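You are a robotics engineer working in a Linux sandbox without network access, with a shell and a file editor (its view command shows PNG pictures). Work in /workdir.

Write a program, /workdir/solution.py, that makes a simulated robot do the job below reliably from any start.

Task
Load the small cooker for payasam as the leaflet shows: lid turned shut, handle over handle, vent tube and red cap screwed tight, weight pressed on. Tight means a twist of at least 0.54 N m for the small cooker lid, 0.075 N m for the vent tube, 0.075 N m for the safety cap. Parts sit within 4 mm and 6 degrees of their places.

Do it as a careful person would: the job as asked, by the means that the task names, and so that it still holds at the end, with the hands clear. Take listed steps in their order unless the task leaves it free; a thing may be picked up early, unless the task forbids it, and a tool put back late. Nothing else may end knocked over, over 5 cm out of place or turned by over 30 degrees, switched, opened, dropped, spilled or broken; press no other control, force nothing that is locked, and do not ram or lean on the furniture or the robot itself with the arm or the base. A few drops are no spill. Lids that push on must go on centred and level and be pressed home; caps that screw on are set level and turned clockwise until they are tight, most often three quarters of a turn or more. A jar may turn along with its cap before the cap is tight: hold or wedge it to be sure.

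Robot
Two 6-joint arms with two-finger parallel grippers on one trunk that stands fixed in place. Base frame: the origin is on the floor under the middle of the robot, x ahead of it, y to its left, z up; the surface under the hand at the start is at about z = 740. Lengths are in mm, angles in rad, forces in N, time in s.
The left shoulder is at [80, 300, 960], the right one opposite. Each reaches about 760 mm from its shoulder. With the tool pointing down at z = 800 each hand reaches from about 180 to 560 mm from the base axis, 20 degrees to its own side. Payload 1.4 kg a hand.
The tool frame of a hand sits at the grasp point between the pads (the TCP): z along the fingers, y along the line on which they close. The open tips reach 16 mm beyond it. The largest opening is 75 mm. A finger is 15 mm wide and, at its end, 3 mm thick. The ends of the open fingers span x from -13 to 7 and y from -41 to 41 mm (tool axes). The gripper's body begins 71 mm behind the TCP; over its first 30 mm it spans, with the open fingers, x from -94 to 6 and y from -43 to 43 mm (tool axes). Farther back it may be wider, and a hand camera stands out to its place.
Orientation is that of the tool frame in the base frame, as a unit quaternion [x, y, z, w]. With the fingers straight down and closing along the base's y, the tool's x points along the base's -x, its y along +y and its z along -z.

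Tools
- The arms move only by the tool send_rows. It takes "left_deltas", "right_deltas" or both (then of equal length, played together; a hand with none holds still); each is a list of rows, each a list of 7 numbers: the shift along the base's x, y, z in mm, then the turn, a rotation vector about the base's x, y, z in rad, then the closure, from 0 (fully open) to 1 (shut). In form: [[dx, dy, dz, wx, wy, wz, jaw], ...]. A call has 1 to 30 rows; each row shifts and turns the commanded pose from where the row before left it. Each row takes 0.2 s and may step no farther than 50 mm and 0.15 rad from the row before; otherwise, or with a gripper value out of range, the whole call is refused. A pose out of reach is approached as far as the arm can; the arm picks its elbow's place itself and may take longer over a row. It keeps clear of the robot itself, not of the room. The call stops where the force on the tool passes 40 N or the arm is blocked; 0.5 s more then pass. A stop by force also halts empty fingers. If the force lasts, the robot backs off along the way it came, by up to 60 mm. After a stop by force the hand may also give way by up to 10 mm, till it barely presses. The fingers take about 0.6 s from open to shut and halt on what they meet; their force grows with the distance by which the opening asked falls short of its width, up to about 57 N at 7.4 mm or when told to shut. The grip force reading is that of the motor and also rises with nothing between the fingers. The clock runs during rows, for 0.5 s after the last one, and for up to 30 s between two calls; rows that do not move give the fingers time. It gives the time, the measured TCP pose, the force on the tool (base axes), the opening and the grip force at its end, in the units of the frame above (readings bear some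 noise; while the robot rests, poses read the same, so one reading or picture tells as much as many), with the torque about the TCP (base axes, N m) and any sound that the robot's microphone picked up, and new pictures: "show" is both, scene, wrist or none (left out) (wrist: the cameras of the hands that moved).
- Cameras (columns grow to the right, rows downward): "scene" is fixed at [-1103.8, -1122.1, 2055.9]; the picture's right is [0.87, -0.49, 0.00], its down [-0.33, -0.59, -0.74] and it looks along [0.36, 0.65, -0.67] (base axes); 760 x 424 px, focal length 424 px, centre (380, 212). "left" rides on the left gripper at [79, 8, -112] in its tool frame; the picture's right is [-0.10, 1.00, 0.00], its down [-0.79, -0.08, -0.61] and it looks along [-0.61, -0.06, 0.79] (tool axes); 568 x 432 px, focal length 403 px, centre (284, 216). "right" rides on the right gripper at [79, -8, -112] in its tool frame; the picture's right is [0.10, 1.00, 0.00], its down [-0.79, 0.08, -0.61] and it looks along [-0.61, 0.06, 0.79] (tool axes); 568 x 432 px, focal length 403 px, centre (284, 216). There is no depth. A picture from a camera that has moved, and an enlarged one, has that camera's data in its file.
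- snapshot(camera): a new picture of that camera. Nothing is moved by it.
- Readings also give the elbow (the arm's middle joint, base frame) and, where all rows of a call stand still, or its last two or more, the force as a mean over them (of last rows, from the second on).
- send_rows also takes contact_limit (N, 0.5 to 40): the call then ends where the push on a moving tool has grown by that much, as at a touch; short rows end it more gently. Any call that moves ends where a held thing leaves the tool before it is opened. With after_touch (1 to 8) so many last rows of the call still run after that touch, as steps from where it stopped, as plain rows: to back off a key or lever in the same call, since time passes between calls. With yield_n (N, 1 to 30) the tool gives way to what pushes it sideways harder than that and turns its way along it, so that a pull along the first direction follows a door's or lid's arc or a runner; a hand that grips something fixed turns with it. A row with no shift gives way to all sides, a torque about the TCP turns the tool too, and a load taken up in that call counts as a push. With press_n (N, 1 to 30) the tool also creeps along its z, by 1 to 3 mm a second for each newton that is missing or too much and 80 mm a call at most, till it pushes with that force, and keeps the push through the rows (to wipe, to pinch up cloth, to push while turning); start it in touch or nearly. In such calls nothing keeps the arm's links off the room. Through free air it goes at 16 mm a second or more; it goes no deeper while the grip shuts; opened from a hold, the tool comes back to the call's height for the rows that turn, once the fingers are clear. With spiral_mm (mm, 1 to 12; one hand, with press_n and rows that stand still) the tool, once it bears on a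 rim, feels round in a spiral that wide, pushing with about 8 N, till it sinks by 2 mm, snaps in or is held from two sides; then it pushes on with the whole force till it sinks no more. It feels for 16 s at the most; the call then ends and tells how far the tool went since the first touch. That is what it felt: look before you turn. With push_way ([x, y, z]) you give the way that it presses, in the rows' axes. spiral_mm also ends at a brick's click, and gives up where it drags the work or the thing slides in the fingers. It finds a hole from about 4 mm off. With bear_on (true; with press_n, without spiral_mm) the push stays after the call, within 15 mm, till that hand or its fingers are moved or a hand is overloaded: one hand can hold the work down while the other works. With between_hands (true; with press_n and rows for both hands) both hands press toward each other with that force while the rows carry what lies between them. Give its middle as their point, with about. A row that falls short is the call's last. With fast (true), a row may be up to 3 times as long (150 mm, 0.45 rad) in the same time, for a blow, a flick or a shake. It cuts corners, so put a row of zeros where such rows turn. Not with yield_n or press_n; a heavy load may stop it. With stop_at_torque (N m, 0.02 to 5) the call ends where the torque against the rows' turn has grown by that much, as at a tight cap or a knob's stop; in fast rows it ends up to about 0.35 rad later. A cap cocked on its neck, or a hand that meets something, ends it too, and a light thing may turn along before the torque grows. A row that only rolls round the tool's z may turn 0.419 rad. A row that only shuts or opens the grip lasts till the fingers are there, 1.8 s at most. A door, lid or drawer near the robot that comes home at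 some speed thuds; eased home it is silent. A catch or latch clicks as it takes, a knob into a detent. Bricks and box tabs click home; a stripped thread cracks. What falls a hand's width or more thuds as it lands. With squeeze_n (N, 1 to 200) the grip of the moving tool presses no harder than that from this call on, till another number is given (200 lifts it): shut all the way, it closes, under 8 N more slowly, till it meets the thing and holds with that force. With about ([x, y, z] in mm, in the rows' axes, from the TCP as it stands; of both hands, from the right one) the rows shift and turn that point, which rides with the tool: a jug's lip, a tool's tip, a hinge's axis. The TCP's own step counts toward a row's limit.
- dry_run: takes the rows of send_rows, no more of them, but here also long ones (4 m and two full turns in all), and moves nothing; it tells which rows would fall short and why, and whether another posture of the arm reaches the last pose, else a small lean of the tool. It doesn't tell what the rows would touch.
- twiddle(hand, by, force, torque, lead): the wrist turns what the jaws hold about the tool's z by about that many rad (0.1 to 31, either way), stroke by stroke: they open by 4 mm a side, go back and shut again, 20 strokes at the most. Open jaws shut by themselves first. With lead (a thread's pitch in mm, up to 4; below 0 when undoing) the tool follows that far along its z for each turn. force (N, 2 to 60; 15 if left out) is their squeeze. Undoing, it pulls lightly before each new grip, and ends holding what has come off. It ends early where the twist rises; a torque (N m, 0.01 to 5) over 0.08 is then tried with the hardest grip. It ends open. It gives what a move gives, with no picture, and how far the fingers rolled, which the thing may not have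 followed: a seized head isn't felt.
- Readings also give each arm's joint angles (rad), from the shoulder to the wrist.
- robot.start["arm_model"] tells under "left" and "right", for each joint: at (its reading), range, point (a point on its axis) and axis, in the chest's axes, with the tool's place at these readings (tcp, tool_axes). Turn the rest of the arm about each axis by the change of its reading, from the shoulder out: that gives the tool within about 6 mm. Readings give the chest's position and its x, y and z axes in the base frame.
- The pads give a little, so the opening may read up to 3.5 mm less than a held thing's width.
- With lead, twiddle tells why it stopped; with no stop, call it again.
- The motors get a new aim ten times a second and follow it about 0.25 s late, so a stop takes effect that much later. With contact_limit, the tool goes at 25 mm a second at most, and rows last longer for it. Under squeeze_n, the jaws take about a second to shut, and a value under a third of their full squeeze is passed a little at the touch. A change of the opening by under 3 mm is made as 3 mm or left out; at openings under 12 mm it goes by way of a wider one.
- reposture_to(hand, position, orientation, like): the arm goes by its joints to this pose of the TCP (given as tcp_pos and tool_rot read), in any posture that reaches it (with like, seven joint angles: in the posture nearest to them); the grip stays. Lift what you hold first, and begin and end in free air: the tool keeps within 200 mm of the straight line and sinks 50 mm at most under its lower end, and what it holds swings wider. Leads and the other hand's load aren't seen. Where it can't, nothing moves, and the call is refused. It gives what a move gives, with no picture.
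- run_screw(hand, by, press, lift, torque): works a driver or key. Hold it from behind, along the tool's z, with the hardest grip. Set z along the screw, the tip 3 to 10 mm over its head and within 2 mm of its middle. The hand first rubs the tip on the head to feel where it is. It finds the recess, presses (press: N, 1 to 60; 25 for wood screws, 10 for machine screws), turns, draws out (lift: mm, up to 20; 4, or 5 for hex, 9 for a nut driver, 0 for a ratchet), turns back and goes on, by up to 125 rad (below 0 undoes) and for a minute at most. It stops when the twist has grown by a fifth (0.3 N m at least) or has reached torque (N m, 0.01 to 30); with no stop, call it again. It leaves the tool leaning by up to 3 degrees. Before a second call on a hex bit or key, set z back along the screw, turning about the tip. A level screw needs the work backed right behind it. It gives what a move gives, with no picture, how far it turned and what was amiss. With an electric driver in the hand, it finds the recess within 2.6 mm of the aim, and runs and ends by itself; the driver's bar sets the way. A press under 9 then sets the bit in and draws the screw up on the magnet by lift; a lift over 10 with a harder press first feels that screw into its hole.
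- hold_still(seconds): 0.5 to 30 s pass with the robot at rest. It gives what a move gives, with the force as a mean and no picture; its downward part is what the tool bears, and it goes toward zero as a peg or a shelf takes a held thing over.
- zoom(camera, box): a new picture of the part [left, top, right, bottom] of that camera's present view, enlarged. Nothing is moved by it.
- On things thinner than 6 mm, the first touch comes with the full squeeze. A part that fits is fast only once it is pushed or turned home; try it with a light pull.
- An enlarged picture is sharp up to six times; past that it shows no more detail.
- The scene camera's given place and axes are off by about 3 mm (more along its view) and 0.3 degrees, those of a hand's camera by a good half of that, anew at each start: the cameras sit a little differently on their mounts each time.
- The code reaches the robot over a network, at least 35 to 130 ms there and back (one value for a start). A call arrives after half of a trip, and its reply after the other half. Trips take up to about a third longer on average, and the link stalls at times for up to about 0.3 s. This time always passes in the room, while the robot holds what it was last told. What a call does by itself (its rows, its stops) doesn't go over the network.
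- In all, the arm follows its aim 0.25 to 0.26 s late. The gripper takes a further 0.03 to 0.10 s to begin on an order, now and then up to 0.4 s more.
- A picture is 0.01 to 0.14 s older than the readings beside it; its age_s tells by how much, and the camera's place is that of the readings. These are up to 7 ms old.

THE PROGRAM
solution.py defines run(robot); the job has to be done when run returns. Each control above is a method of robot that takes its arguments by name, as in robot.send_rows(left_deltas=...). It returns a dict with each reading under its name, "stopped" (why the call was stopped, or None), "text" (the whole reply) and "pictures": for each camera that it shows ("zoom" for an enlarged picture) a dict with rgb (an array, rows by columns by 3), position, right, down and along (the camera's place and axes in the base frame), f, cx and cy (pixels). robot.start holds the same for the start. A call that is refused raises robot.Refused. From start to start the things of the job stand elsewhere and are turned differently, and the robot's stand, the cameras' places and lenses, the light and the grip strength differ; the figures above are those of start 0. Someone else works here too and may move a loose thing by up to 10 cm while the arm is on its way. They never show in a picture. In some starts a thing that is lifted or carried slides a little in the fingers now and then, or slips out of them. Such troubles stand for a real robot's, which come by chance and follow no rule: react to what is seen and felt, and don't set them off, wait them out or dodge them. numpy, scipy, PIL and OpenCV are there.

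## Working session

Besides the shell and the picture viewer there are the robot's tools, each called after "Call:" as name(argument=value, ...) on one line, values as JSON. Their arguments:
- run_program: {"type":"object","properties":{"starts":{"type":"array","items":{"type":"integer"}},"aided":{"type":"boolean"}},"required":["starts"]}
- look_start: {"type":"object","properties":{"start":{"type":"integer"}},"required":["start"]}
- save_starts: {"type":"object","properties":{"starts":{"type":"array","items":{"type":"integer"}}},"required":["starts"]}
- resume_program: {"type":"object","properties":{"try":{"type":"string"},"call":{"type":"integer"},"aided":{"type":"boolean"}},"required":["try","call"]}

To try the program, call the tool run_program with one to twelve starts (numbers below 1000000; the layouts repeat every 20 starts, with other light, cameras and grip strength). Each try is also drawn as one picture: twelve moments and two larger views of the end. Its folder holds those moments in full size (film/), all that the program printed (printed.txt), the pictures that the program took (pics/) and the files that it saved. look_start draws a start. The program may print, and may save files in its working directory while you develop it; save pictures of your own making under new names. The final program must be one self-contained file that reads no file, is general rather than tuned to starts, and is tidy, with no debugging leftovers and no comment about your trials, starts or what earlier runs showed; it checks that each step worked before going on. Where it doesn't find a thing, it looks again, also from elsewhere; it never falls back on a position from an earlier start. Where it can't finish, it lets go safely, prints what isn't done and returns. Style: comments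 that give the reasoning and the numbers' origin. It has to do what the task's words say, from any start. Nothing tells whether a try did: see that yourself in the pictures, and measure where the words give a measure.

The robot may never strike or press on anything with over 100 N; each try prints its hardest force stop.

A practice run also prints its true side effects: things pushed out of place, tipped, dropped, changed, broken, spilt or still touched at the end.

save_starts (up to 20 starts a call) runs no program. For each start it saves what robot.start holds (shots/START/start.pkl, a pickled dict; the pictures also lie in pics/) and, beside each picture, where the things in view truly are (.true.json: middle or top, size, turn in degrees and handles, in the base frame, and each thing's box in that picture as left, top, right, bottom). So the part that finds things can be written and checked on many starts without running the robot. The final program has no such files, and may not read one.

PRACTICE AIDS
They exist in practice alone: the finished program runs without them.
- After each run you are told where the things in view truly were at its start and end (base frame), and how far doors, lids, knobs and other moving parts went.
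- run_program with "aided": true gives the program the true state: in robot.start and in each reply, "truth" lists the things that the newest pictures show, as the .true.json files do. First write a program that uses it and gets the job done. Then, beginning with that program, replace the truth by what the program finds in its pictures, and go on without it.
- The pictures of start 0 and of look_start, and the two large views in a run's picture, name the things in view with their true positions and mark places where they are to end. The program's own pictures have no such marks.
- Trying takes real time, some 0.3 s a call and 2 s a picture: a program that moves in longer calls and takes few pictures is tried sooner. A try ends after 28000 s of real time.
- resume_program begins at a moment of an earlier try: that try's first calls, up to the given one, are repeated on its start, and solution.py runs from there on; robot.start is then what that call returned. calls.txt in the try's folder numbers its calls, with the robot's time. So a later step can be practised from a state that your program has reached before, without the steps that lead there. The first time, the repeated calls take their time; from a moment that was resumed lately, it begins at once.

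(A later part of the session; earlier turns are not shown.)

```bash
cd /workdir && cat src/45_space.py src/50_parts.py src/55_finding.py
```

```text
# ---------------------------------------------------------------- the room that things and hands take

class Ring:
    """A solid of revolution about z between two radii and two heights."""

    def __init__(self, inner, outer, bottom, top, x=0.0):
        self.inner, self.outer, self.bottom, self.top = inner or -outer, outer, bottom, top
        self.foot = np.array([x, 0.0, 0.0])

    def beyond(self, p):
        radius = norm((p - self.foot)[..., :2])
        return np.stack([np.maximum(self.inner - radius, radius - self.outer),
                         np.maximum(self.bottom - p[..., 2], p[..., 2] - self.top)], -1)

    def corners(self):
        return np.concatenate([ring(self.outer, z, 20)[:, 0] + self.foot for z in (self.bottom, self.top)])


class Box:
    def __init__(self, xs, ys, zs):
        self.low, self.high = np.array([xs, ys, zs], float).T

    def beyond(self, p):
        return np.maximum(self.low - p, p - self.high)

    def corners(self):
        return np.stack(grid_of(*(np.linspace(a, b, int((b - a) / 25) + 2) for a, b in zip(self.low, self.high))), 1)


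def distance(solids, T, points):
    """Signed distance of points from solids that stand at the pose T."""
    local = apply(inv(T), points)
    return np.min([norm(np.maximum(d, 0)) + np.minimum(d.max(-1), 0) for d in (s.beyond(local) for s in solids)], 0)


def hand_balls(opening):
    """The hand as balls (x, y, z, radius) in the tool frame.

    A finger is a wedge from its tip to the gripper's body; its faces are sampled without a radius.
    The rest follows the task's figures and the other hand's pictures.
    """
    balls = []
    for z, back, front in [(16.4, -3, 5), (13, -8, 6.5)] + [(z, z - 22, 6.5) for z in range(9, -72, -8)]:
        for x in np.linspace(back, front, int((front - back) / 14) + 2):
            for y in opening / 2 + np.array([0, max(3, 4.7 - 0.3 * z)]):
                balls += [(x, y, z, 0), (x, -y, z, 0)]
    for x, y, z in zip(*grid_of(np.linspace(-91, 3, 7), np.linspace(-40, 40, 6), (-74, -86, -98))):
        if x in (-91, 3) or abs(y) == 40 or z == -74:
            balls.append((x, y, z, 3))
    return np.array(balls + [(-44, 0, -130, 45), (82, 0, -120, 28), (45, 0, -130, 18), (10, 0, -130, 18)])


class Thing:
    """A part with the room it takes. Its frame has the origin in the middle of its underside."""

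    def __init__(self, name, solids, T=None):
        self.name, self.solids, self.T = name, solids, T
        self.corners = np.concatenate([solid.corners() for solid in solids])

    @property
    def place(self):
        return self.T[:3, 3]

    @property
    def yaw(self):
        return bearing(self.T[:3, 0])


ROOMY = 30.0  # more clearance than this is not worth telling apart
# The table, and the robot's own platform, trunk and shoulders as dry_run outlines them.
FIXTURES = [Thing("table", [Box((0, 1200), (-1200, 1200), (640, TABLE))], at()),
            Thing("robot", [Box((-100, 165), (-478, 478), (700, 873)), Box((-100, 80), (-100, 100), (700, 1600))], at()),
            *(Thing("shoulder", [Ring(0, 52, -110, 50)], pose(p=point)) for point in SHOULDER.values())]


def arm_balls(hand, q):
    elbow, pitch, wrist = links(hand.side, q)
    return np.stack([wrist] + [pitch + (elbow - pitch) * share for share in (0, 0.25, 0.5, 0.75, 1)], -2)


def clearance(hand, poses, things, opening=None, load=None):
    """For each tool pose the least distance of arm, hand and load from the things.

    load holds the points of a carried thing in the tool frame.
    """
    balls = hand_balls(hand.width if opening is None else opening)
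    if load is not None:
        balls = np.vstack([balls, np.pad(load, ((0, 0), (0, 1)))])
    flat = poses.reshape(-1, 4, 4)
    points = np.concatenate([apply(flat, balls[:, :3]), arm_balls(hand, hand.joints_for(flat))], 1)
    radii = np.concatenate([balls[:, 3], np.full(6, 45.0)])
    least = np.full(len(flat), ROOMY)
    low, high = (points - radii[:, None]).min(1) - ROOMY, (points + radii[:, None]).max(1) + ROOMY
    for thing in things + FIXTURES:
        corners = apply(thing.T, thing.corners)
        near = ((low < corners.max(0)) & (high > corners.min(0))).all(1)
        if near.any():
            least[near] = np.minimum(least[near], (distance(thing.solids, thing.T, points[near]) - radii).min(1))
    return least.reshape(poses.shape[:-2])


def arm_things(hand):
    """An arm where it is now, as obstacles for the other."""
    places = np.vstack([arm_balls(hand, hand.joints), apply(hand.tool, [[-5, 0, -25], [-44, 0, -90], [70, 0, -120]])])
    return [Thing("arm", [Ring(0, 55, -55, 55)], pose(hand.tool[:3, :3], place)) for place in places]


def hidden_by(things):
    """A test of which points of a shape lie behind the things."""
    def hidden(view, points):
        ray = points[:, None] + unit(view.eye - points)[:, None] * np.arange(4, 150, 2.0)[:, None]
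        return np.any([np.zeros(len(points))] + [distance(thing.solids, thing.T, ray).min(1) < 0.5 for thing in things], 0)
    return hidden


def merit(hand, ways, things, need, ample=10.0, **grip):
    """How good each of the ways (a stack of pose sequences) is: 1 for ample room and reach, -inf if it fails."""
    margin = hand.margin(ways).min(-1)
    room = np.full(margin.shape, -np.inf)
    reached = margin > 0.04
    if reached.any():
        room[reached] = clearance(hand, ways[reached], things, **grip).min(-1)
    good = 0.4 * np.minimum(margin / 0.25, 1) + 0.6 * np.minimum((room - need) / (ample - need), 1)
    return np.where(room >= need, good, -np.inf)


def by_joints(hand, A, B):
    a, b = hand.joints_for(A), hand.joints_for(B)
    n = int(np.abs(b - a).max() / 0.07) + 1
    return hand.tool_at(a + (b - a) * np.arange(1, n + 1)[:, None] / n)


def lifted(hand, T, z):
    """T raised to the height z and drawn in toward the shoulder as far as the reach demands."""
    inward = unit((SHOULDER[hand.side] - T[:3, 3]) * [1, 1, 0])
    options = shifted(raised(T, max(0, z - T[2, 3])), inward * np.arange(0, 300, 15)[:, None])
    reached = hand.margin(options) > 0.06
    return options[reached.argmax()] if reached.any() else T


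def route(hand, goal, things, load=None, upright=None):
    """Legs of a free way from the present pose to goal.

    upright is a direction in the tool frame that has to keep pointing up. Long ways lead over the
    cooker's height where they can, since things may have been moved since they were seen.
    """
    start, things = hand.tool, things + arm_things(hand.rig.other(hand))
    need = min(15.0, clearance(hand, np.array([start, goal]), things, load=load).min() - 1)

    def fits(leg):
        return (hand.margin(leg).min() > 0.01 and clearance(hand, leg, things, load=load).min() >= need
                and (upright is None or angle_between(leg[:, :3, :3] @ upright, UP).max() < 25 * DEG))

    detours = [[]] if norm(gap(start, goal)[0]) < 130 else []
    for z in (915, 960, 1010):
        up, over = lifted(hand, start, z), lifted(hand, goal, z)
        detours += [[up, over], [raised(start, 25), up, over, raised(goal, 25)], [up], [over]]
    detours += [[]] + [[lifted(hand, start, z), pose(DOWN, HOME[hand.side]), lifted(hand, goal, z)] for z in (915, 1010, 0)]
    for stops in detours:
        legs = []
        for A, B in zip([start] + stops, stops + [goal]):
            legs.append(next(filter(fits, (line(A, B, 25.0, 0.08), by_joints(hand, A, B))), None))
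            if legs[-1] is None:
                break
        else:
            return legs
    raise Trouble(f"no free way for the {hand.side} hand")


# ---------------------------------------------------------------- the parts
# All sizes were measured in calibrated pictures of the parts. Handles point along a part's own x.

COOKER_BORE, COOKER_RIM = 75.0, 122.0
LID_EDGE, STUD_TOP, BOSS_TOP, OUTER_STUD = 17.7, 50.0, 41.5, -52.0
ARROW = 30 * DEG  # the lid's arrow lies this far clockwise of its handle


def handle_outline(eye, root, bottom, top, rounding=3.5):
    """The two long outlines of a handle: a waisted bar with rounded corners."""
    x = np.arange(root + 4, 180, 3.0)
    half = np.interp(x, (root, 130, 180), (15.0, 11.0, 13.0))
    sides = []
    for s in (1, -1):
        outward = unit(s * np.array([0, eye[2] - top, s * 12 - eye[1]]))
        height = top - rounding if outward[2] > 0 else bottom + rounding
        points = np.stack([x, s * (half - rounding), np.full(len(x), height)], 1) + rounding * outward
        sides.append(np.stack([points, unit(np.gradient(points, axis=0))], 1))
    return np.concatenate(sides)


def cooker_shape(eye):
    flange = ring(86.5, COOKER_RIM, 4.0)
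    from_lug = np.abs(bearing(flange[:, 0]) / DEG % 60 - 30)
    flange[from_lug < 10, 0, :2] *= 89 / 86.5
    return np.concatenate([ring(COOKER_BORE, COOKER_RIM, 4.0), flange[np.abs(from_lug - 10) > 1.5],
                           handle_outline(eye, 78, 85, 100)])


def lid_shape(eye):
    arrow = apply(pose(Rz(-ARROW)), [[92.4, 0, 17.7], [81, 6.9, 20.8], [81, -6.9, 20.8], [92.4, 0, 17.7]])
    return np.concatenate([ring(93.2, LID_EDGE, 4.0), handle_outline(eye, 94, 3, 17), polyline(arrow, 1.5),
                           *(ring(radius, z, 2.0, (x, 0)) for x in (0, OUTER_STUD)
                             for radius, z in ((10.5, BOSS_TOP), (4, STUD_TOP)))])


def rims(*circles):
    edges = np.concatenate([ring(radius, z, 3.0) for radius, z in circles])
    return lambda eye: edges


def lathe(profile, creases):
    """The shape of a solid turned part: the outline of its profile (radius, z) and the circles at its creases."""
    radii, heights = np.array(profile, float).T
    circles = np.concatenate([ring(radius, z, 1.2) for radius, z in creases])
    z = np.arange(0.4, heights[-1], 0.8)
    r = np.interp(z, heights, radii)
    slope = (np.interp(z + 0.01, heights, radii) - r) / 0.01

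    def shape(eye):
        # The outline runs where the surface's normal is square to the line of sight.
        cosine = (r + slope * (eye[2] - z)) / max(norm(eye[:2]), 1e-6)
        on = np.abs(cosine) < 0.98
        edges = [circles]
        for s in (1, -1):
            out = heading(bearing(eye) + s * np.arccos(cosine[on]))
            edges.append(np.stack([out * r[on, None] + UP * z[on, None], unit(out * slope[on, None] + UP)], 1))
        edges = np.concatenate(edges)
        ray = edges[:, :1] + unit(eye - edges[:, :1]) * np.geomspace(0.6, 40, 24)[:, None]
        inside = norm(ray[..., :2]) < np.interp(ray[..., 2], heights, radii, -1, -1) - 0.15
        return edges[~inside.any(1)]
    return shape


class Part(Thing):
    """A thing of the job. circles are the rims (radius, z) by which a large part is told from above."""

    def __init__(self, name, solids, shape=None, circles=(), face=None):
        super().__init__(name, solids)
        self.shape, self.circles, self.face = shape or rims(*circles), circles, face
        self.height, self.radius = self.corners[:, 2].max(), solids[0].outer
        self.small, self.handled = not circles, self.corners[:, 0].max() > 100

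    @property
    def middle(self):
        return apply(self.T, UP * (self.height / 2 if self.small else self.circles[0][1]))


def make_parts():
    def pan(name, face):
        return Part(name, [Ring(52, 54.5, 4, 36), Ring(0, 54, 0, 24)], circles=[(53.9, 36), (51.4, 36)], face=face)

    def stud(x):
        return [Ring(0, 10, 0, BOSS_TOP, x), Ring(0, 4, 0, STUD_TOP, x)]

    return (
        Part("cooker", [Ring(COOKER_BORE, 89, 118, COOKER_RIM), Ring(COOKER_BORE, 78, 0, COOKER_RIM), Ring(0, 78, 0, 4),
                        Box((78, 190), (-15, 15), (85, 100)), Box((-105, -78), (-25, 25), (85, 102))],
             cooker_shape, [(COOKER_BORE, COOKER_RIM), (87, COOKER_RIM)]),
        Part("grid", [Ring(57, 60, 8, 18), Ring(0, 60, 7, 11), Ring(0, 52, 0, 8)],
             circles=[(60.5, 18), (57.5, 18)], face="holed"),
        pan("dal pan", "yellow"),
        pan("jaggery pan", "brown"),
        Part("pan cover", [Ring(0, 56, 0, 10), Ring(0, 30, 0, 12), Ring(0, 10, 12, 26)],
             rims((56.7, 9), (9.9, 23.6)), [(56.7, 9)], face="plain"),
        Part("gasket", [Ring(70, 85, 5, 10.5), Ring(70, 73, 0, 5)], rims((85.1, 10.5), (70.1, 10.5), (70.3, 0)),
             [(85, 10.5), (70, 10.5)]),
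        Part("lid", [Ring(0, 93, 0, 18), Ring(0, 75, 0, 28), Ring(0, 45, 0, 36), *stud(0), *stud(OUTER_STUD),
                     Box((93, 190), (-15, 15), (3, 17))], lid_shape, [(93, LID_EDGE)], "plain"),
        Part("vent tube", [Ring(0, 10, 0, 13), Ring(0, 7, 13, 18), Ring(0, 4, 18, 32)],
             lathe([(10, 0), (10, 13), (7, 14.2), (7, 18), (4, 18.01), (4, 30), (2.7, 32)],
                   [(10, 0), (5, 0), (10, 13), (7, 14.2), (7, 18), (2.7, 32), (1.3, 32)])),
        Part("red cap", [Ring(0, 10, 0, 15)], lathe([(10, 0), (10, 12.5), (9, 15)], [(10, 0), (9, 15)]), face="red"),
        Part("weight", [Ring(0, 12.5, 0, 21), Ring(0, 11.4, 21, 35)],
             lathe([(12.5, 0), (12.5, 19.3), (12, 20.5), (10.8, 21), (6.3, 21.01), (11.4, 26), (11.4, 32.3), (10.6, 34.1),
                    (8.8, 34.9)], [(12.5, 0), (11.2, 21), (11.4, 26), (9.2, 34.9)])))


# ---------------------------------------------------------------- finding things from above

CELL = 2.0
MAP = np.stack(np.meshgrid(np.arange(120, 900, CELL), np.arange(-860, 640, CELL), 0, indexing="ij"), -1)[:, :, 0]
SPIN = pose(Rz(np.arange(0, 360, 10) * DEG))


def peaks(score, count, apart):
    """Places on the map of the highest local maxima, with their scores."""
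    size = int(apart / CELL) | 1
    i, j = np.nonzero((score == cv2.dilate(score, np.ones((size, size)))) & (score > 0))
    return [(MAP[i[k], j[k]], score[i[k], j[k]]) for k in np.argsort(-score[i, j])[:count]]


def circle_score(views, radii, z):
    """For each place on the map, how well level circles round it at the height z lie on edges."""
    along, seen = np.zeros(MAP.shape[:2] + (2,), np.float32), np.zeros(MAP.shape[:2], np.float32)
    for view in views:
        uv = view.project(MAP + UP * z)
        free = cv2.erode(sample(view.free, uv), np.ones((3, 3))) * (norm(MAP + UP * z - view.eye) < 650)
        root = np.sqrt(sample(blurred(view.rgb, 1.0), uv) + 4)
        gx, gy = cv2.Scharr(root, -1, 0, 1) / 32, cv2.Scharr(root, -1, 1, 0) / 32
        xx, yy, xy = (gx * gx).sum(2), (gy * gy).sum(2), (gx * gy).sum(2)
        along += np.dstack([xx - yy, 2 * xy]) * (free / (xx + yy + 0.6))[..., None]
        seen += free
    span = np.arange(-100, 101, CELL)
    x, y = np.meshgrid(span, span, indexing="ij")
    band = sum(np.exp(-((np.hypot(x, y) - radius) / 2) ** 2) for radius in radii)
    band, twice = band / band.sum(), 2 * np.arctan2(y, x)
    total = cv2.filter2D(along[..., 0], -1, band * np.cos(twice)) + cv2.filter2D(along[..., 1], -1, band * np.sin(twice))
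    return total / (cv2.filter2D(seen, -1, band) + 0.3)


def face_of(view, centre):
    """What a round thing's face looks like: "yellow", "brown", "holed", "plain" or None."""
    points = centre + np.concatenate([ring(radius, 0, 2.0)[:, 0] for radius in range(20, 47, 3)])
    uv = view.project(points[view.sees(points)])
    if len(uv) < 100:
        return None
    red, green, blue = np.median(sample(view.rgb, uv), 0) + 1
    if blue < 0.65 * red:  # green lies 0.7 of the way from blue to red in dal, 0.35 in jaggery
        return "yellow" if green - blue > 0.53 * (red - blue) else "brown"
    if green > 1.25 * red:
        return None
    # The grid's holes make the brightness vary by 0.3 or more; plain steel stays under 0.15.
    grey, scale = view.rgb.sum(2), view.pixels_per_mm(centre)
    detail = sample(blurred(grey, 1.2 * scale), uv) / (sample(blurred(grey, 4 * scale), uv) + 10)
    return "holed" if np.ptp(np.percentile(detail, (10, 90))) > 0.2 else "plain"


def best_of(edges, poses, views, blur_mm):
    """The one of the poses at which the edges lie best on those in the views, and its score."""
    points, tangents = apply(poses, edges[:, 0]), edges[:, 1] @ poses[:, :3, :3].swapaxes(1, 2)
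    score = sum(view.agreement(points, tangents, blur_mm).mean(1) for view in views)
    return poses[score.argmax()], score.max()


def find_large(part, views, bottom):
    """A rough fit of a round part whose underside is at the height bottom, or None."""
    z = bottom + part.circles[0][1]
    for place, score in peaks(circle_score(views, [radius for radius, _ in part.circles], z), 8, 40):
        T = pose(p=place + UP * bottom)
        if part.handled:
            edges = part.shape(UP * 300)
            T, _ = best_of(edges[norm(edges[:, 0, :2]) > 95], T @ pose(Rz(np.arange(0, 360, 1.5) * DEG)), views, 2.0)
        outline = apply(T, part.shape(UP * 300)[:, 0])
        view = max(views, key=lambda v: v.sees(outline).mean() - norm(v.eye - T[:3, 3]) / 1000)
        if score > 0.08 and (not part.face or face_of(view, place + UP * (z - 6)) == part.face):
            found = fit(part.shape, [view], T, (3, 3, 4), (0.3, 0.3, 1.5))
            if found.support > 0.3:
                return found
    return None


def find_small(part, view, near, floor):
    """The fit of a small part that stands or lies within some 20 mm of the place near."""
    shifts = np.stack(grid_of(np.arange(-20, 21, 2.0), np.arange(-20, 21, 2.0), 0), 1)
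    lying = pose(p=near * [1, 1, 0] + UP * (floor + part.radius)) @ SPIN @ pose(Ry(np.pi / 2)) @ at(z=-0.35 * part.height)
    guesses = [best_of(part.shape(apply(inv(T), view.eye))[::2], shifted(T, shifts), [view], 1.0)
               for T in [at(near[0], near[1], floor), *lying]]
    guesses = guesses[:1] + sorted(guesses[1:], key=lambda guess: -guess[1])[:4]
    return max((fit(part.shape, [view], T, (1.5, 1.5, 3), (3, 3, 5), apply(T, UP * part.height / 2), grain=0.25)
                for T, _ in guesses), key=lambda found: found.support)


def resting(part, T, eye, floor):
    """A small part's fitted pose, moved along the line of sight till it rests on the floor; its y axis lies level."""
    middle, axis = apply(T, UP * part.height / 2), T[:3, 2] if T[2, 2] < 0.9 else UP
    R = Rz(bearing(axis)) @ Ry(angle_between(axis, UP))
    height = floor - ((part.corners - UP * part.height / 2) @ R.T)[:, 2].min()
    return pose(R, middle + (middle - eye) * (height - middle[2]) / (middle - eye)[2]) @ at(z=-part.height / 2)


def colour_map(views, z, known):
    """For each place on the map the shares of the views that show it coloured, grey, glinting and red.

    What the known things cover in a view is left out. Places that no view shows have no shares.
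    """
    votes, seen = np.zeros(MAP.shape[:2] + (4,), np.float32), np.zeros(MAP.shape[:2] + (1,), np.float32)
    for view in views:
        free = view.free.copy()
        for thing in known:
            for solid in thing.solids:
                corners = apply(thing.T, solid.corners())
                if ((corners - view.eye) @ view.camera[:3, 2]).min() > 20:
                    hull = cv2.convexHull(np.round(view.project(corners)).astype(np.int32))
                    cv2.fillPoly(free, [hull], 0)
                    cv2.polylines(free, [hull], True, 0, 7)
        # Where a tray borders on wood the colours blend to grey; such thin lines don't count.
        green = view.greenness()
        grey = cv2.morphologyEx((np.abs(green) < 0.08).astype(np.uint8), cv2.MORPH_OPEN, np.ones((3, 3))) > 0
        # Glare on the table is grey, too, but smooth; a small steel part has light next to dark.
        light, size = blurred(view.rgb.sum(2), 0.7), int(8 * view.f / (view.eye[2] - z)) | 1
        glinting = grey & (cv2.erode(light, np.ones((size, size))) < 0.65 * cv2.dilate(light, np.ones((size, size))))
        uv, rays = view.project(MAP + UP * z), MAP + UP * z - view.eye
        weight = (sample(free, uv) * (rays[..., 2] / norm(rays)) ** 4)[..., None]  # steep views count most
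        votes += weight * sample(np.dstack([~grey, grey, glinting, green < -0.4]).astype(np.float32), uv)
        seen += weight
    return np.moveaxis(votes / (seen + 0.01), -1, 0)


def largest(mask):
    """The places on the map that make up the largest patch of a mask."""
    _, labels, stats, _ = cv2.connectedComponentsWithStats(mask.astype(np.uint8))
    return MAP[labels == 1 + stats[1:, cv2.CC_STAT_AREA].argmax()] if len(stats) > 1 else np.zeros((0, 3))


def hull_of(places):
    return cv2.convexHull(places[:, :2].astype(np.float32))[:, 0].astype(float)


def inside(hull, points):
    """How far points lie inside a convex outline that runs counterclockwise."""
    along = unit(np.roll(hull, -1, 0) - hull)
    away = points[..., None, :2] - hull
    return (along[:, 0] * away[..., 1] - along[:, 1] * away[..., 0]).min(-1)


def table_and_leaflet(views, known):
    """The table top's outline, and the leaflet as an obstacle (None where none is seen)."""
    coloured, grey, _, _ = colour_map(views, TABLE, known)
    top = hull_of(largest(cv2.morphologyEx((coloured > 0.6).astype(np.uint8), cv2.MORPH_OPEN, np.ones((5, 5)))))
    paper = largest(cv2.morphologyEx(((grey > 0.6) & (inside(top, MAP) > 10)).astype(np.uint8), cv2.MORPH_OPEN, np.ones((9, 9))))
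    if len(paper) * CELL ** 2 < 5000:
        return top, None
    # Its foot is the longest side that faces the robot; it leans back from there by 36 degrees.
    hull = cv2.approxPolyDP(hull_of(paper).astype(np.float32), 4, True)[:, 0].astype(float)
    sides = np.roll(hull, -1, 0) - hull
    k = sides[:, 1].argmin()
    T = pose(Rz(bearing(sides[k]) + np.pi / 2), [*hull[k], TABLE])
    across = apply(inv(T), paper)[:, 1]
    return top, Thing("leaflet", [Box((0, 60), (across.min(), across.max()), (0, 330))], T @ pose(Ry(36 * DEG)))


def specks(red, views, known, top, leaflet):
    """Places within reach where a small red or else steel part may be, the likeliest first."""
    share = colour_map(views, TRAY_FLOOR + 8, known)[3 if red else 2]
    share *= (inside(top, MAP) > 10) & (np.minimum(*(norm((MAP - point)[..., :2]) for point in SHOULDER.values())) < 760)
    if leaflet:
        share *= distance([Box((-10, 400), (leaflet.solids[0].low[1] - 10, leaflet.solids[0].high[1] + 10), (-9, 9))],
                          pose(Rz(leaflet.yaw), leaflet.place), MAP + UP * TABLE) > 0
    return [place + UP * (TRAY_FLOOR + 8) for place, score in peaks(blurred(share, 3), 8, 40) if score > 0.08]
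```

```bash
cd /workdir && cat src/60_table.py src/70_handling.py
```

```text
# ---------------------------------------------------------------- what is on the table

# Tool places (mm), headings and tilts (degrees) from which a hand sees its half of the table.
# They use every wrist joint over a wide range, which the calibration needs.
OUTLOOKS = {"left": [(300, 300, 1000, 0, 0), (240, 460, 1040, -90, 30), (280, 380, 1000, -45, -15), (400, 160, 1000, -75, -15),
                     (260, 170, 1000, 80, 20), (240, 220, 1000, 30, -15), (480, 340, 1000, 30, -15), (240, 420, 1000, -30, -15)],
            "right": [(300, -330, 1000, 0, 0), (260, -300, 1000, 75, 10), (240, -420, 1000, 30, -15), (360, -540, 1000, -75, -15),
                      (280, -340, 1000, -60, -15), (240, -200, 1000, -90, 30), (240, -220, 1000, -30, -15), (480, -260, 1000, -15, -15)]}
PARKED = {"left": pose(DOWN, (270, 400, 1010)), "right": pose(DOWN, (270, -430, 1010))}
TRAY_SOLIDS = [Box((-150, 150), (-210, 210), (0, 4)),
               *(Box((x - 3, x + 3), (-210, 210), (0, 10.5)) for x in (-147, 147)),
               *(Box((-150, 150), (y - 3, y + 3), (0, 10.5)) for y in (-207, 207))]
# The share of its edges that a fit needs to count as found. Shapes laid on the wrong thing stay under 0.35.
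FOUND = 0.4


class Table:
    """What the robot knows of the things before it, and how it looks at them and moves among them."""

    def __init__(self, rig):
        self.rig = rig
        self.parts = make_parts()
        self.cooker, self.lid = self.parts[0], self.parts[6]
        self.loaded = []       # the parts that are in or on the cooker
        self.trays, self.furniture, self.top, self.leaflet = [], [], None, None

    def things(self, *without):
        return [thing for thing in (*self.furniture, self.leaflet, *self.parts)
                if thing is not None and thing.T is not None and thing not in without]

    def off_trays(self, places):
        """Signed distance of places from the nearer tray."""
        return np.min([outside_tray(places, tray) for tray in self.trays], 0)

    def floor(self, places):
        return np.where(self.off_trays(places) < 0, TRAY_FLOOR, TABLE)

    def put(self, part, T):
        """Notes a part's pose. The cooker takes along what is loaded, and so does the lid once it is on."""
        group = [self.cooker, *self.loaded]
        if part.T is not None and part in group and part in (self.cooker, self.lid):
            change = T @ inv(part.T)
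            for member in group:
                member.T = change @ member.T
        part.T = T

    # ------------------------------------------------------------ moving

    def go(self, hand, goal, without=(), load=None, upright=None):
        path = []
        for leg in route(hand, goal, self.things(*without), load, upright):
            path += [*leg, leg[-1]]  # a row at rest keeps the lagging arm from cutting the corner
        why = hand.follow(path)
        if why:
            raise Trouble(f"the {hand.side} hand was stopped on its way ({why})")

    def park(self, *hands):
        for hand in hands:
            if norm(gap(hand.tool, PARKED[hand.side])[0]) > 30:
                self.go(hand, PARKED[hand.side])

    def viewpoint(self, hand, target, reach, things):
        """The tool pose that shows target from most nearly above and reach away, and how good it is."""
        azimuth, tilt = grid_of(bearing(target - SHOULDER[hand.side]) + np.arange(-105, 106, 15) * DEG, np.arange(-45, 31, 7.5) * DEG)
        R = Rz(azimuth) @ Ry(tilt) @ DOWN
        sight = hand.mount[:3, :3] @ unit([0, -0.23, 1])  # the middle of what the gripper leaves free
        T = pose(R, target - R @ (hand.mount[:3, 3] + reach * sight))
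        good = (merit(hand, T[:, None], things, 15, 30, opening=FULL_OPENING)
                - 1.2 * angle_between(R @ sight, -UP) - 0.1 * np.abs(hand.joints_for(T)[:, 5]))
        return T[good.argmax()], good.max()

    def look_at(self, target, reach, hands=None):
        """A view of target by the hand that gets the best one."""
        options = [(*self.viewpoint(hand, target, reach + more, self.things()), hand)
                   for more in (0, 50) for hand in hands or self.rig.hands]
        T, good, hand = max(options[:len(options) // 2], key=lambda option: option[1])
        if good == -np.inf:
            T, good, hand = max(options, key=lambda option: option[1])
        if good == -np.inf:
            raise Trouble("no hand can get a look at the place")
        self.park(self.rig.other(hand))
        hand.open_to(FULL_OPENING)
        self.go(hand, T)
        return hand.look()

    # ------------------------------------------------------------ looking

    def overview(self):
        """Views from all outlooks. They lie above everything within reach."""
        self.park(*self.rig.hands)
        views = []
        for hand in self.rig.hands:
            hand.open_to(FULL_OPENING)
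            for *place, azimuth, tilt in OUTLOOKS[hand.side]:
                hand.follow(by_joints(hand, hand.tool, pose(Rz(azimuth * DEG) @ Ry(tilt * DEG) @ DOWN, place)))
                views.append(hand.look())
            hand.follow(by_joints(hand, hand.tool, PARKED[hand.side]))
        return views

    def survey(self):
        """Calibrates both arms and finds what is on the table."""
        views = self.overview()
        trays = []
        for hand in self.rig.hands:
            own = [view for view in views if view.hand is hand]
            hand.mount = camera_mount(hand.side)
            calibrate_mount(hand, own[:4])
            for view in own:
                view.update()
            trays.append(rough_tray(own, hand.side))
        self.trays, miss = calibrate(self.rig, views, trays)
        if miss > 2.0:
            raise Trouble("the trays' outlines don't fit the pictures")
        self.furniture = [Thing("tray", TRAY_SOLIDS, pose(Rz(yaw), (x, y, TABLE))) for x, y, yaw in self.trays]
        for part in self.parts:
            if not part.small:
                self.spot_large(part, views)
        self.top, self.leaflet = table_and_leaflet(views, [part for part in self.parts if part.T is not None])
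        self.spot_small(views)

    def spot_large(self, part, views):
        """Seeks a large part all over the views. Tells whether it was found."""
        on_cooker = part is self.lid and part in self.loaded
        found = find_large(part, views, part.place[2] if on_cooker else TABLE if part is self.cooker else TRAY_FLOOR)
        if found:
            height = part.place[2] if on_cooker else self.floor(found.place)
            self.put(part, pose(Rz(bearing(found.T[:3, 0])), [*found.place[:2], height]))
        return found is not None

    def spot_small(self, views):
        """Takes a close look at each speck in the views until no small part is missing."""
        for red in (False, True):
            for place in specks(red, views, [part for part in self.parts if part.T is not None], self.top, self.leaflet):
                missing = [part for part in self.parts if part.small and part.T is None and (part.face == "red") == red]
                if missing and all(norm((part.middle - place)[:2]) > 25 for part in self.parts if part.T is not None):
                    self.identify(missing, place)

    def identify(self, candidates, place):
        """Looks closely at a place and notes which of the small parts is there, if any."""
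        try:
            hand = self.look_at(place, 190).hand
        except Trouble:
            return False
        view = hand.zoom(place, 42)
        fits = [find_small(part, view, place, self.floor(place)) for part in candidates]
        part, found = max(zip(candidates, fits), key=lambda pair: pair[1].support)
        if found.support > FOUND:
            part.T = resting(part, found.T, view.eye, self.floor(found.place))
        return found.support > FOUND

    def measure(self, part, view, spread=6.0, tilt=0.0, hiders=()):
        """Corrects the pose of a part that rests near where it is thought to be. Tells whether it is there.

        Its height is known from what it rests on, so what the fit finds amiss there is the arm's own error.
        """
        if part.small:
            lying = part.T[2, 2] < 0.9
            view = view.hand.zoom(part.middle, 22 + 1.5 * spread)
            found = fit(part.shape, [view], part.T, (spread, spread, 2), (2 * lying, 2 * lying, 6 * lying), part.middle, grain=0.25)
        else:
            found = fit(part.shape, [view], part.T, (spread, spread, 3), (tilt, tilt, 3 * part.handled), part.middle, hidden_by(hiders))
        if found.support < FOUND or found.count < 30:
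            return False
        error = (found.T @ inv(part.T) @ [*part.middle, 1])[2] - part.middle[2]
        view.hand.shift = view.hand.shift - UP * error
        view.update()
        self.put(part, raised(found.T, -error))
        return True

    def recheck(self, part, view, **options):
        """Like measure, for a part that may be partly hidden by the cooker or lie askew."""
        if part is self.cooker and self.lid in self.loaded:
            part = self.lid
        hiders = [thing for thing in (self.cooker, *self.loaded[4:]) if thing is not part and part is not self.lid]
        return self.measure(part, view, hiders=hiders, **options) or (
            part is not self.cooker and self.measure(part, view, 8.0, 6.0, hiders))

    def locate(self, part):
        """Finds a part anew: first round the place where it was, then anywhere on the table."""
        if part.small:
            last, part.T = part.T is not None and part.middle, None
            if last is not False and not self.identify([part], last):
                self.spot_small([self.look_at(last, 280)])
            if part.T is None:
                self.spot_small(self.overview())
            found = part.T is not None
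        else:
            view = self.look_at(part.middle, 140 + 1.4 * part.radius) if part.T is not None else None
            found = view and (self.recheck(part, view) or self.spot_large(part, [view]))
            found = found or self.spot_large(part, self.overview())
        if not found:
            raise Trouble(f"the {part.name} is nowhere to be seen")


# ---------------------------------------------------------------- grasps

HOVER = 45.0       # from this far above a grasp the camera sees the part and the fingers touch nothing
FINGERTIP = 16.4
EMPTY = 0.7        # empty fingers shut to 0.0; the thinnest wall reads 1.5


class Grasp:
    """A way to hold a part: the tool's pose G in the part's frame, and the width that the fingers close on.

    The hand may come askew by a turn about the place it grips; closing, it brings the part round.
    """

    def __init__(self, G, width, spare=21.0, squeeze=200, cost=0.0, skew=(0, 0, 0)):
        self.G, self.width, self.opening, self.squeeze, self.cost = G, width, width + spare, squeeze, cost
        self.approach = turned(G, skew, apply(G, UP * 12))


def tilted(tilt, point, beyond):
    """The tool, tilted about its closing axis (degrees), with its fingertips that far beyond a point."""
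    return pose(Ry(-tilt * DEG) @ DOWN, point) @ at(0.5, 0, beyond - FINGERTIP)


def pinches(radius, top, depth, width, tilts, leans=(0,), **options):
    """Grasps on a round wall from either side, with the fingers' lowest corner depth below its top."""
    grasps = []
    for tilt, lean, side in zip(*grid_of(tilts, leans, (1, -1))):
        R = Ry(-tilt * DEG) @ DOWN
        finger = hand_balls(width)[:, :3] @ R.T
        x, _, z = finger[finger[:, 2].argmin()]
        grasps.append(Grasp(pose(R, (3 - x, side * radius, top - depth - z)), width, cost=(tilt + 3 * lean) / 200,
                            skew=(side * lean * DEG, 0, 0), **options))
    return grasps


def handle_grasps(places, height):
    """Grasps across a handle. Those with the camera facing the pot come first."""
    return [Grasp(pose(Rz(turn), (x, 0, height)) @ tilted(tilt, (0, 0, 0), 5.5), 30.0, cost=abs(tilt) / 100 + 0.2 * (turn == 0))
            for x, turn, tilt in zip(*grid_of(places, (0, np.pi), (-30, -15, 0, 10, 20, 30, 42)))]


def top_grasps(part, tips, tilts):
    """Grasps on a small part from above, with the fingertips that high over its underside."""
    return [Grasp(tilted(tilt, (0, 0, tips + 6), 6 - 0.05 * tilt), 2 * part.radius, 16, 20, tilt / 60) for tilt in tilts]


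def side_grasps(part, height):
    """Grasps on a lying small part: across it at a height along its axis, or on its two ends."""
    grasps = []
    for beyond, skew in zip(*grid_of((7.4, 4.0), (0, 15, -15, 28, -28))):
        options = dict(spare=14 + 0.5 * abs(skew), squeeze=25, cost=abs(skew) / 40 + 0.15 * (beyond < 7))
        grasps += [Grasp(tilted(angle * side, (0, 0, height), beyond), 2 * part.radius, skew=(skew * DEG, 0, 0), **options)
                   for angle, side in zip(*grid_of(np.arange(45, 136, 7.5), (1, -1)))]
        for side in (1, -1):
            G = pose(Rx(side * np.pi / 2), UP * part.height / 2) @ tilted(0, (0, 0, 0), beyond)
            grasps.append(Grasp(G, part.height, skew=(0, skew * DEG, 0), **options))
    return grasps


class Plan:
    """Which hand takes a part with which grasp, and the tool's poses at the pick and at the place."""

    def __init__(self, part, hand, grasp, pick, place, good):
        self.part, self.hand, self.grasp, self.pick, self.place, self.good = part, hand, grasp, pick, place, good


def best_descent(hand, poses, rise, things, opening, need=0.5, ample=8.0, costs=0.0):
    """The best of the tool poses to come straight down to from rise above, and how good it is."""
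    good = np.full(len(poses), -np.inf)
    sensible = (poses[:, 2, 2] < -0.6) & (np.abs(poses[:, 2, 1]) < 0.45)
    if sensible.any():
        ways = np.stack([raised(poses[sensible], height) for height in np.linspace(0, rise, 2 + int(rise / 60))], 1)
        good[sensible] = merit(hand, ways, things, need, ample, opening=opening)
    good = good - costs
    return poses[good.argmax()], good.max()


def lower(hand, goal, limit=5.0, step=3.0):
    """Moves to goal unless something is in the way, and gives how far short it ends.

    The joints' friction can pass for a touch, so only a second stop at the same place counts.
    """
    before = np.inf
    for _ in range(8):
        stopped = hand.move(goal, step, contact_limit=limit)
        short = norm(gap(hand.tool, goal)[0])
        if not stopped or before - short < 1.0:
            break
        before = short
    return short


# ---------------------------------------------------------------- picking and placing

class Handler:
    """Takes parts up and sets them down."""

    def __init__(self, table):
        self.table, self.rig = table, table.rig
        self.held = None       # the plan whose part is in the hand
        self.failed = []       # tool poses at which a grasp has failed

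    def plan(self, part, grasps, targets, rise=HOVER, need=0.5, riders=()):
        """The best plan to take a part to one of its target poses, or None.

        targets(hand, grasp) gives a stack of poses for the part and their costs; without it the part
        stays where it is. The hand comes down from rise above and keeps need mm off all other things.
        """
        things, picks, best = self.table.things(part, *riders), [], None
        for hand in self.rig.hands:
            for grasp in grasps:
                poses = part.T @ (at()[None] if part.handled else SPIN) @ grasp.approach
                costs = grasp.cost + sum(0.5 * (np.abs((poses - T)[:, :3] * [20, 20, 20, 1]).max((1, 2)) < 8) for T in self.failed)
                if part.small:  # the fingers have to close level with the table
                    costs = costs + 4 * np.abs(poses[:, 2, 1])
                descent = (HOVER, things, grasp.opening, 0.5) if targets else (rise, things, grasp.opening, need)
                picks.append((*best_descent(hand, poses, *descent, 4 if part.small else 8, costs), hand, grasp))
        for pick, good, hand, grasp in sorted(picks, key=lambda option: -option[1]):
            if good == -np.inf or (best and good + 2 <= best.good):
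                break
            if not targets:
                return Plan(part, hand, grasp, pick, pick, good)
            poses, costs = targets(hand, grasp)
            place, also = best_descent(hand, poses @ grasp.G, rise, things, grasp.width + 8, need, need + 10, costs)
            if good + 2 * also > (best.good if best else -np.inf):
                best = Plan(part, hand, grasp, pick, place, good + 2 * also)
        return best

    def reach_for(self, plan, rise=HOVER):
        """Goes to the grasp, taking a last look on the way, and closes the fingers on the part."""
        hand, part, grasp = plan.hand, plan.part, plan.grasp
        self.table.park(self.rig.other(hand))
        hand.open_to(grasp.opening)
        self.table.go(hand, raised(plan.pick, rise))
        relative = inv(part.T) @ plan.pick
        if not self.table.recheck(part, hand.look()):
            raise Trouble(f"the {part.name} is not where it was")
        plan.pick = part.T @ relative
        hand.move(raised(plan.pick, 18), 10)
        hand.settle(raised(plan.pick, 18), 0.7, 3)
        self.failed.append(plan.pick)
        if lower(hand, plan.pick) > 4:
            raise Trouble(f"the fingers met something beside the {part.name}")
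        if not max(EMPTY, grasp.width - 5) < hand.grip(grasp.squeeze) < grasp.width + 4:
            raise Trouble(f"the fingers did not close on the {part.name} as they should")
        self.failed.pop()

    def fetch(self, plan):
        self.reach_for(plan)
        self.held = plan
        plan.hand.move(raised(plan.pick, HOVER), 8)
        self.check_grip()

    def check_grip(self):
        if self.held.hand.width < max(EMPTY, self.held.grasp.width - 6):
            raise Trouble(f"the {self.held.part.name} slipped out of the fingers")

    def carry(self, goal):
        """Takes the held part to a tool pose. A pan has to stay level on the way."""
        hand, part, G = self.held.hand, self.held.part, self.held.grasp.G
        self.table.go(hand, goal, [part], apply(inv(G), part.corners), None if part.small else G[2, :3])
        hand.settle(goal, 1.0, 2)
        self.check_grip()

    def set_down(self, goal, slack=7.0):
        """Lowers the held part to a tool pose, lets go and lifts the hand off it."""
        hand, part, grasp = self.held.hand, self.held.part, self.held.grasp
        lower(hand, raised(goal, 12), 10, 8)
        hand.settle(raised(goal, 12), 0.6, 4)
        self.check_grip()
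        lower(hand, raised(goal, -2), 3, 2)
        if norm(gap(hand.tool, goal)[0]) > slack:
            raise Trouble(f"the {part.name} met something on its way down")
        hand.open_to(hand.width + (14 if part.small or part.handled else 7))
        part.T, self.held = goal @ inv(grasp.G), None

    def rise(self, hand, height=HOVER):
        hand.move(raised(hand.tool, 15), 4)
        hand.move(raised(hand.tool, height - 15), 12)

    def free_spot(self, hand, part):
        """A level place with room round it, at the distance from the shoulder where the hand is most agile."""
        places = MAP[::5, ::5].reshape(-1, 3)
        places = places[(np.abs(self.table.off_trays(places)) > part.radius + 20) & (inside(self.table.top, places) > part.radius + 30)]
        places = places + UP * self.table.floor(places)[:, None]
        others = [thing for thing in self.table.things(part, *self.table.furniture)]
        room = np.min([distance(thing.solids, thing.T, places + UP * z) for thing in others for z in (10, 95)], 0) - part.radius
        away = places - SHOULDER[hand.side]
        good = np.minimum(room, 110) - 1000 * (room < 15) - 0.5 * np.abs(norm(away[:, :2]) - 370) - 0.1 * np.abs(away[:, 1])
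        return places[good.argmax()]

    def shift(self, plan):
        """Carries out a plan that ends on the table."""
        if plan is None:
            raise Trouble("no hand can take the part where it lies")
        part = plan.part
        self.fetch(plan)
        self.carry(raised(plan.place, HOVER))
        self.set_down(plan.place)
        if part.small and part.T[2, 2] > 0.9:
            part.T = pose(p=[*part.place[:2], self.table.floor(part.place)])
        self.rise(plan.hand)

    def bring_closer(self, part, grasps):
        """Sets a part that lies awkwardly down again at a better place."""
        spots = {hand: self.free_spot(hand, part) for hand in self.rig.hands}
        self.shift(self.plan(part, grasps, lambda hand, grasp: (pose(p=spots[hand]) @ SPIN, 0.0)))

    def stand_up(self, part, height):
        """Turns a lying part upright, or failing that lays it down so that it can be stood up next.

        The hand can tilt by some 45 degrees, once at the pick and once at the place. The part may be
        let go leaning by up to 20 degrees: it would topple only beyond 40.
        """
        spots = {hand: self.free_spot(hand, part) for hand in self.rig.hands}
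        leans = np.array([0, 7, 14, 20])

        def upright(hand, grasp):
            side = np.sign(grasp.G[0, 2])
            leaning = [turned(at(), [0, side * lean * DEG, 0], np.array([side * part.radius, 0, 0])) for lean in leans]
            return np.concatenate([pose(p=spots[hand]) @ SPIN @ T for T in leaning]), np.repeat(leans / 60, len(SPIN))

        def top_toward_robot(hand, grasp):
            ways = bearing(spots[hand] - SHOULDER[hand.side]) + np.array([100, -100, 140, -140, 180]) * DEG
            poses = pose(Rz(ways) @ Ry(np.pi / 2), spots[hand] + UP * part.radius)[:, None] @ at(z=-part.height / 2) @ SPIN
            poses = poses.reshape(-1, 4, 4)
            return poses, 4 * np.abs((poses @ grasp.G)[:, 2, 1])

        grasps = side_grasps(part, height)
        square = [grasp for grasp in grasps if grasp.width < part.height and grasp.cost < 0.6 and grasp.G[2, 2] < -0.3]
        self.shift(self.plan(part, square, upright, 30) or self.plan(part, grasps, top_toward_robot, 30))

    def let_go(self):
        """After trouble: puts back what is still held, and takes the hands up and away."""
        plan = self.held
        if plan and plan.hand.width > EMPTY:
            self.clear_off(plan.hand)
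            self.carry(raised(plan.pick, HOVER))
            self.set_down(plan.pick, slack=HOVER)
        self.held = None
        for hand in self.rig.hands:
            hand.open_to(hand.width + 8 * (hand.jaw == 1))
            self.clear_off(hand)

    def clear_off(self, hand):
        """Lifts a hand straight up until it is free of everything."""
        held = self.held.part if self.held else None
        load = apply(inv(self.held.grasp.G), held.corners) if held else None
        way = raised(hand.tool, np.arange(0, 160, 8.0)[:, None])
        way = way[np.cumprod(hand.margin(way) > 0) > 0]
        free = clearance(hand, way, self.table.things(held), load=load) > 20 if len(way) else [True]
        hand.follow(way[1:np.argmax(free) + 1 if np.any(free) else None])
```

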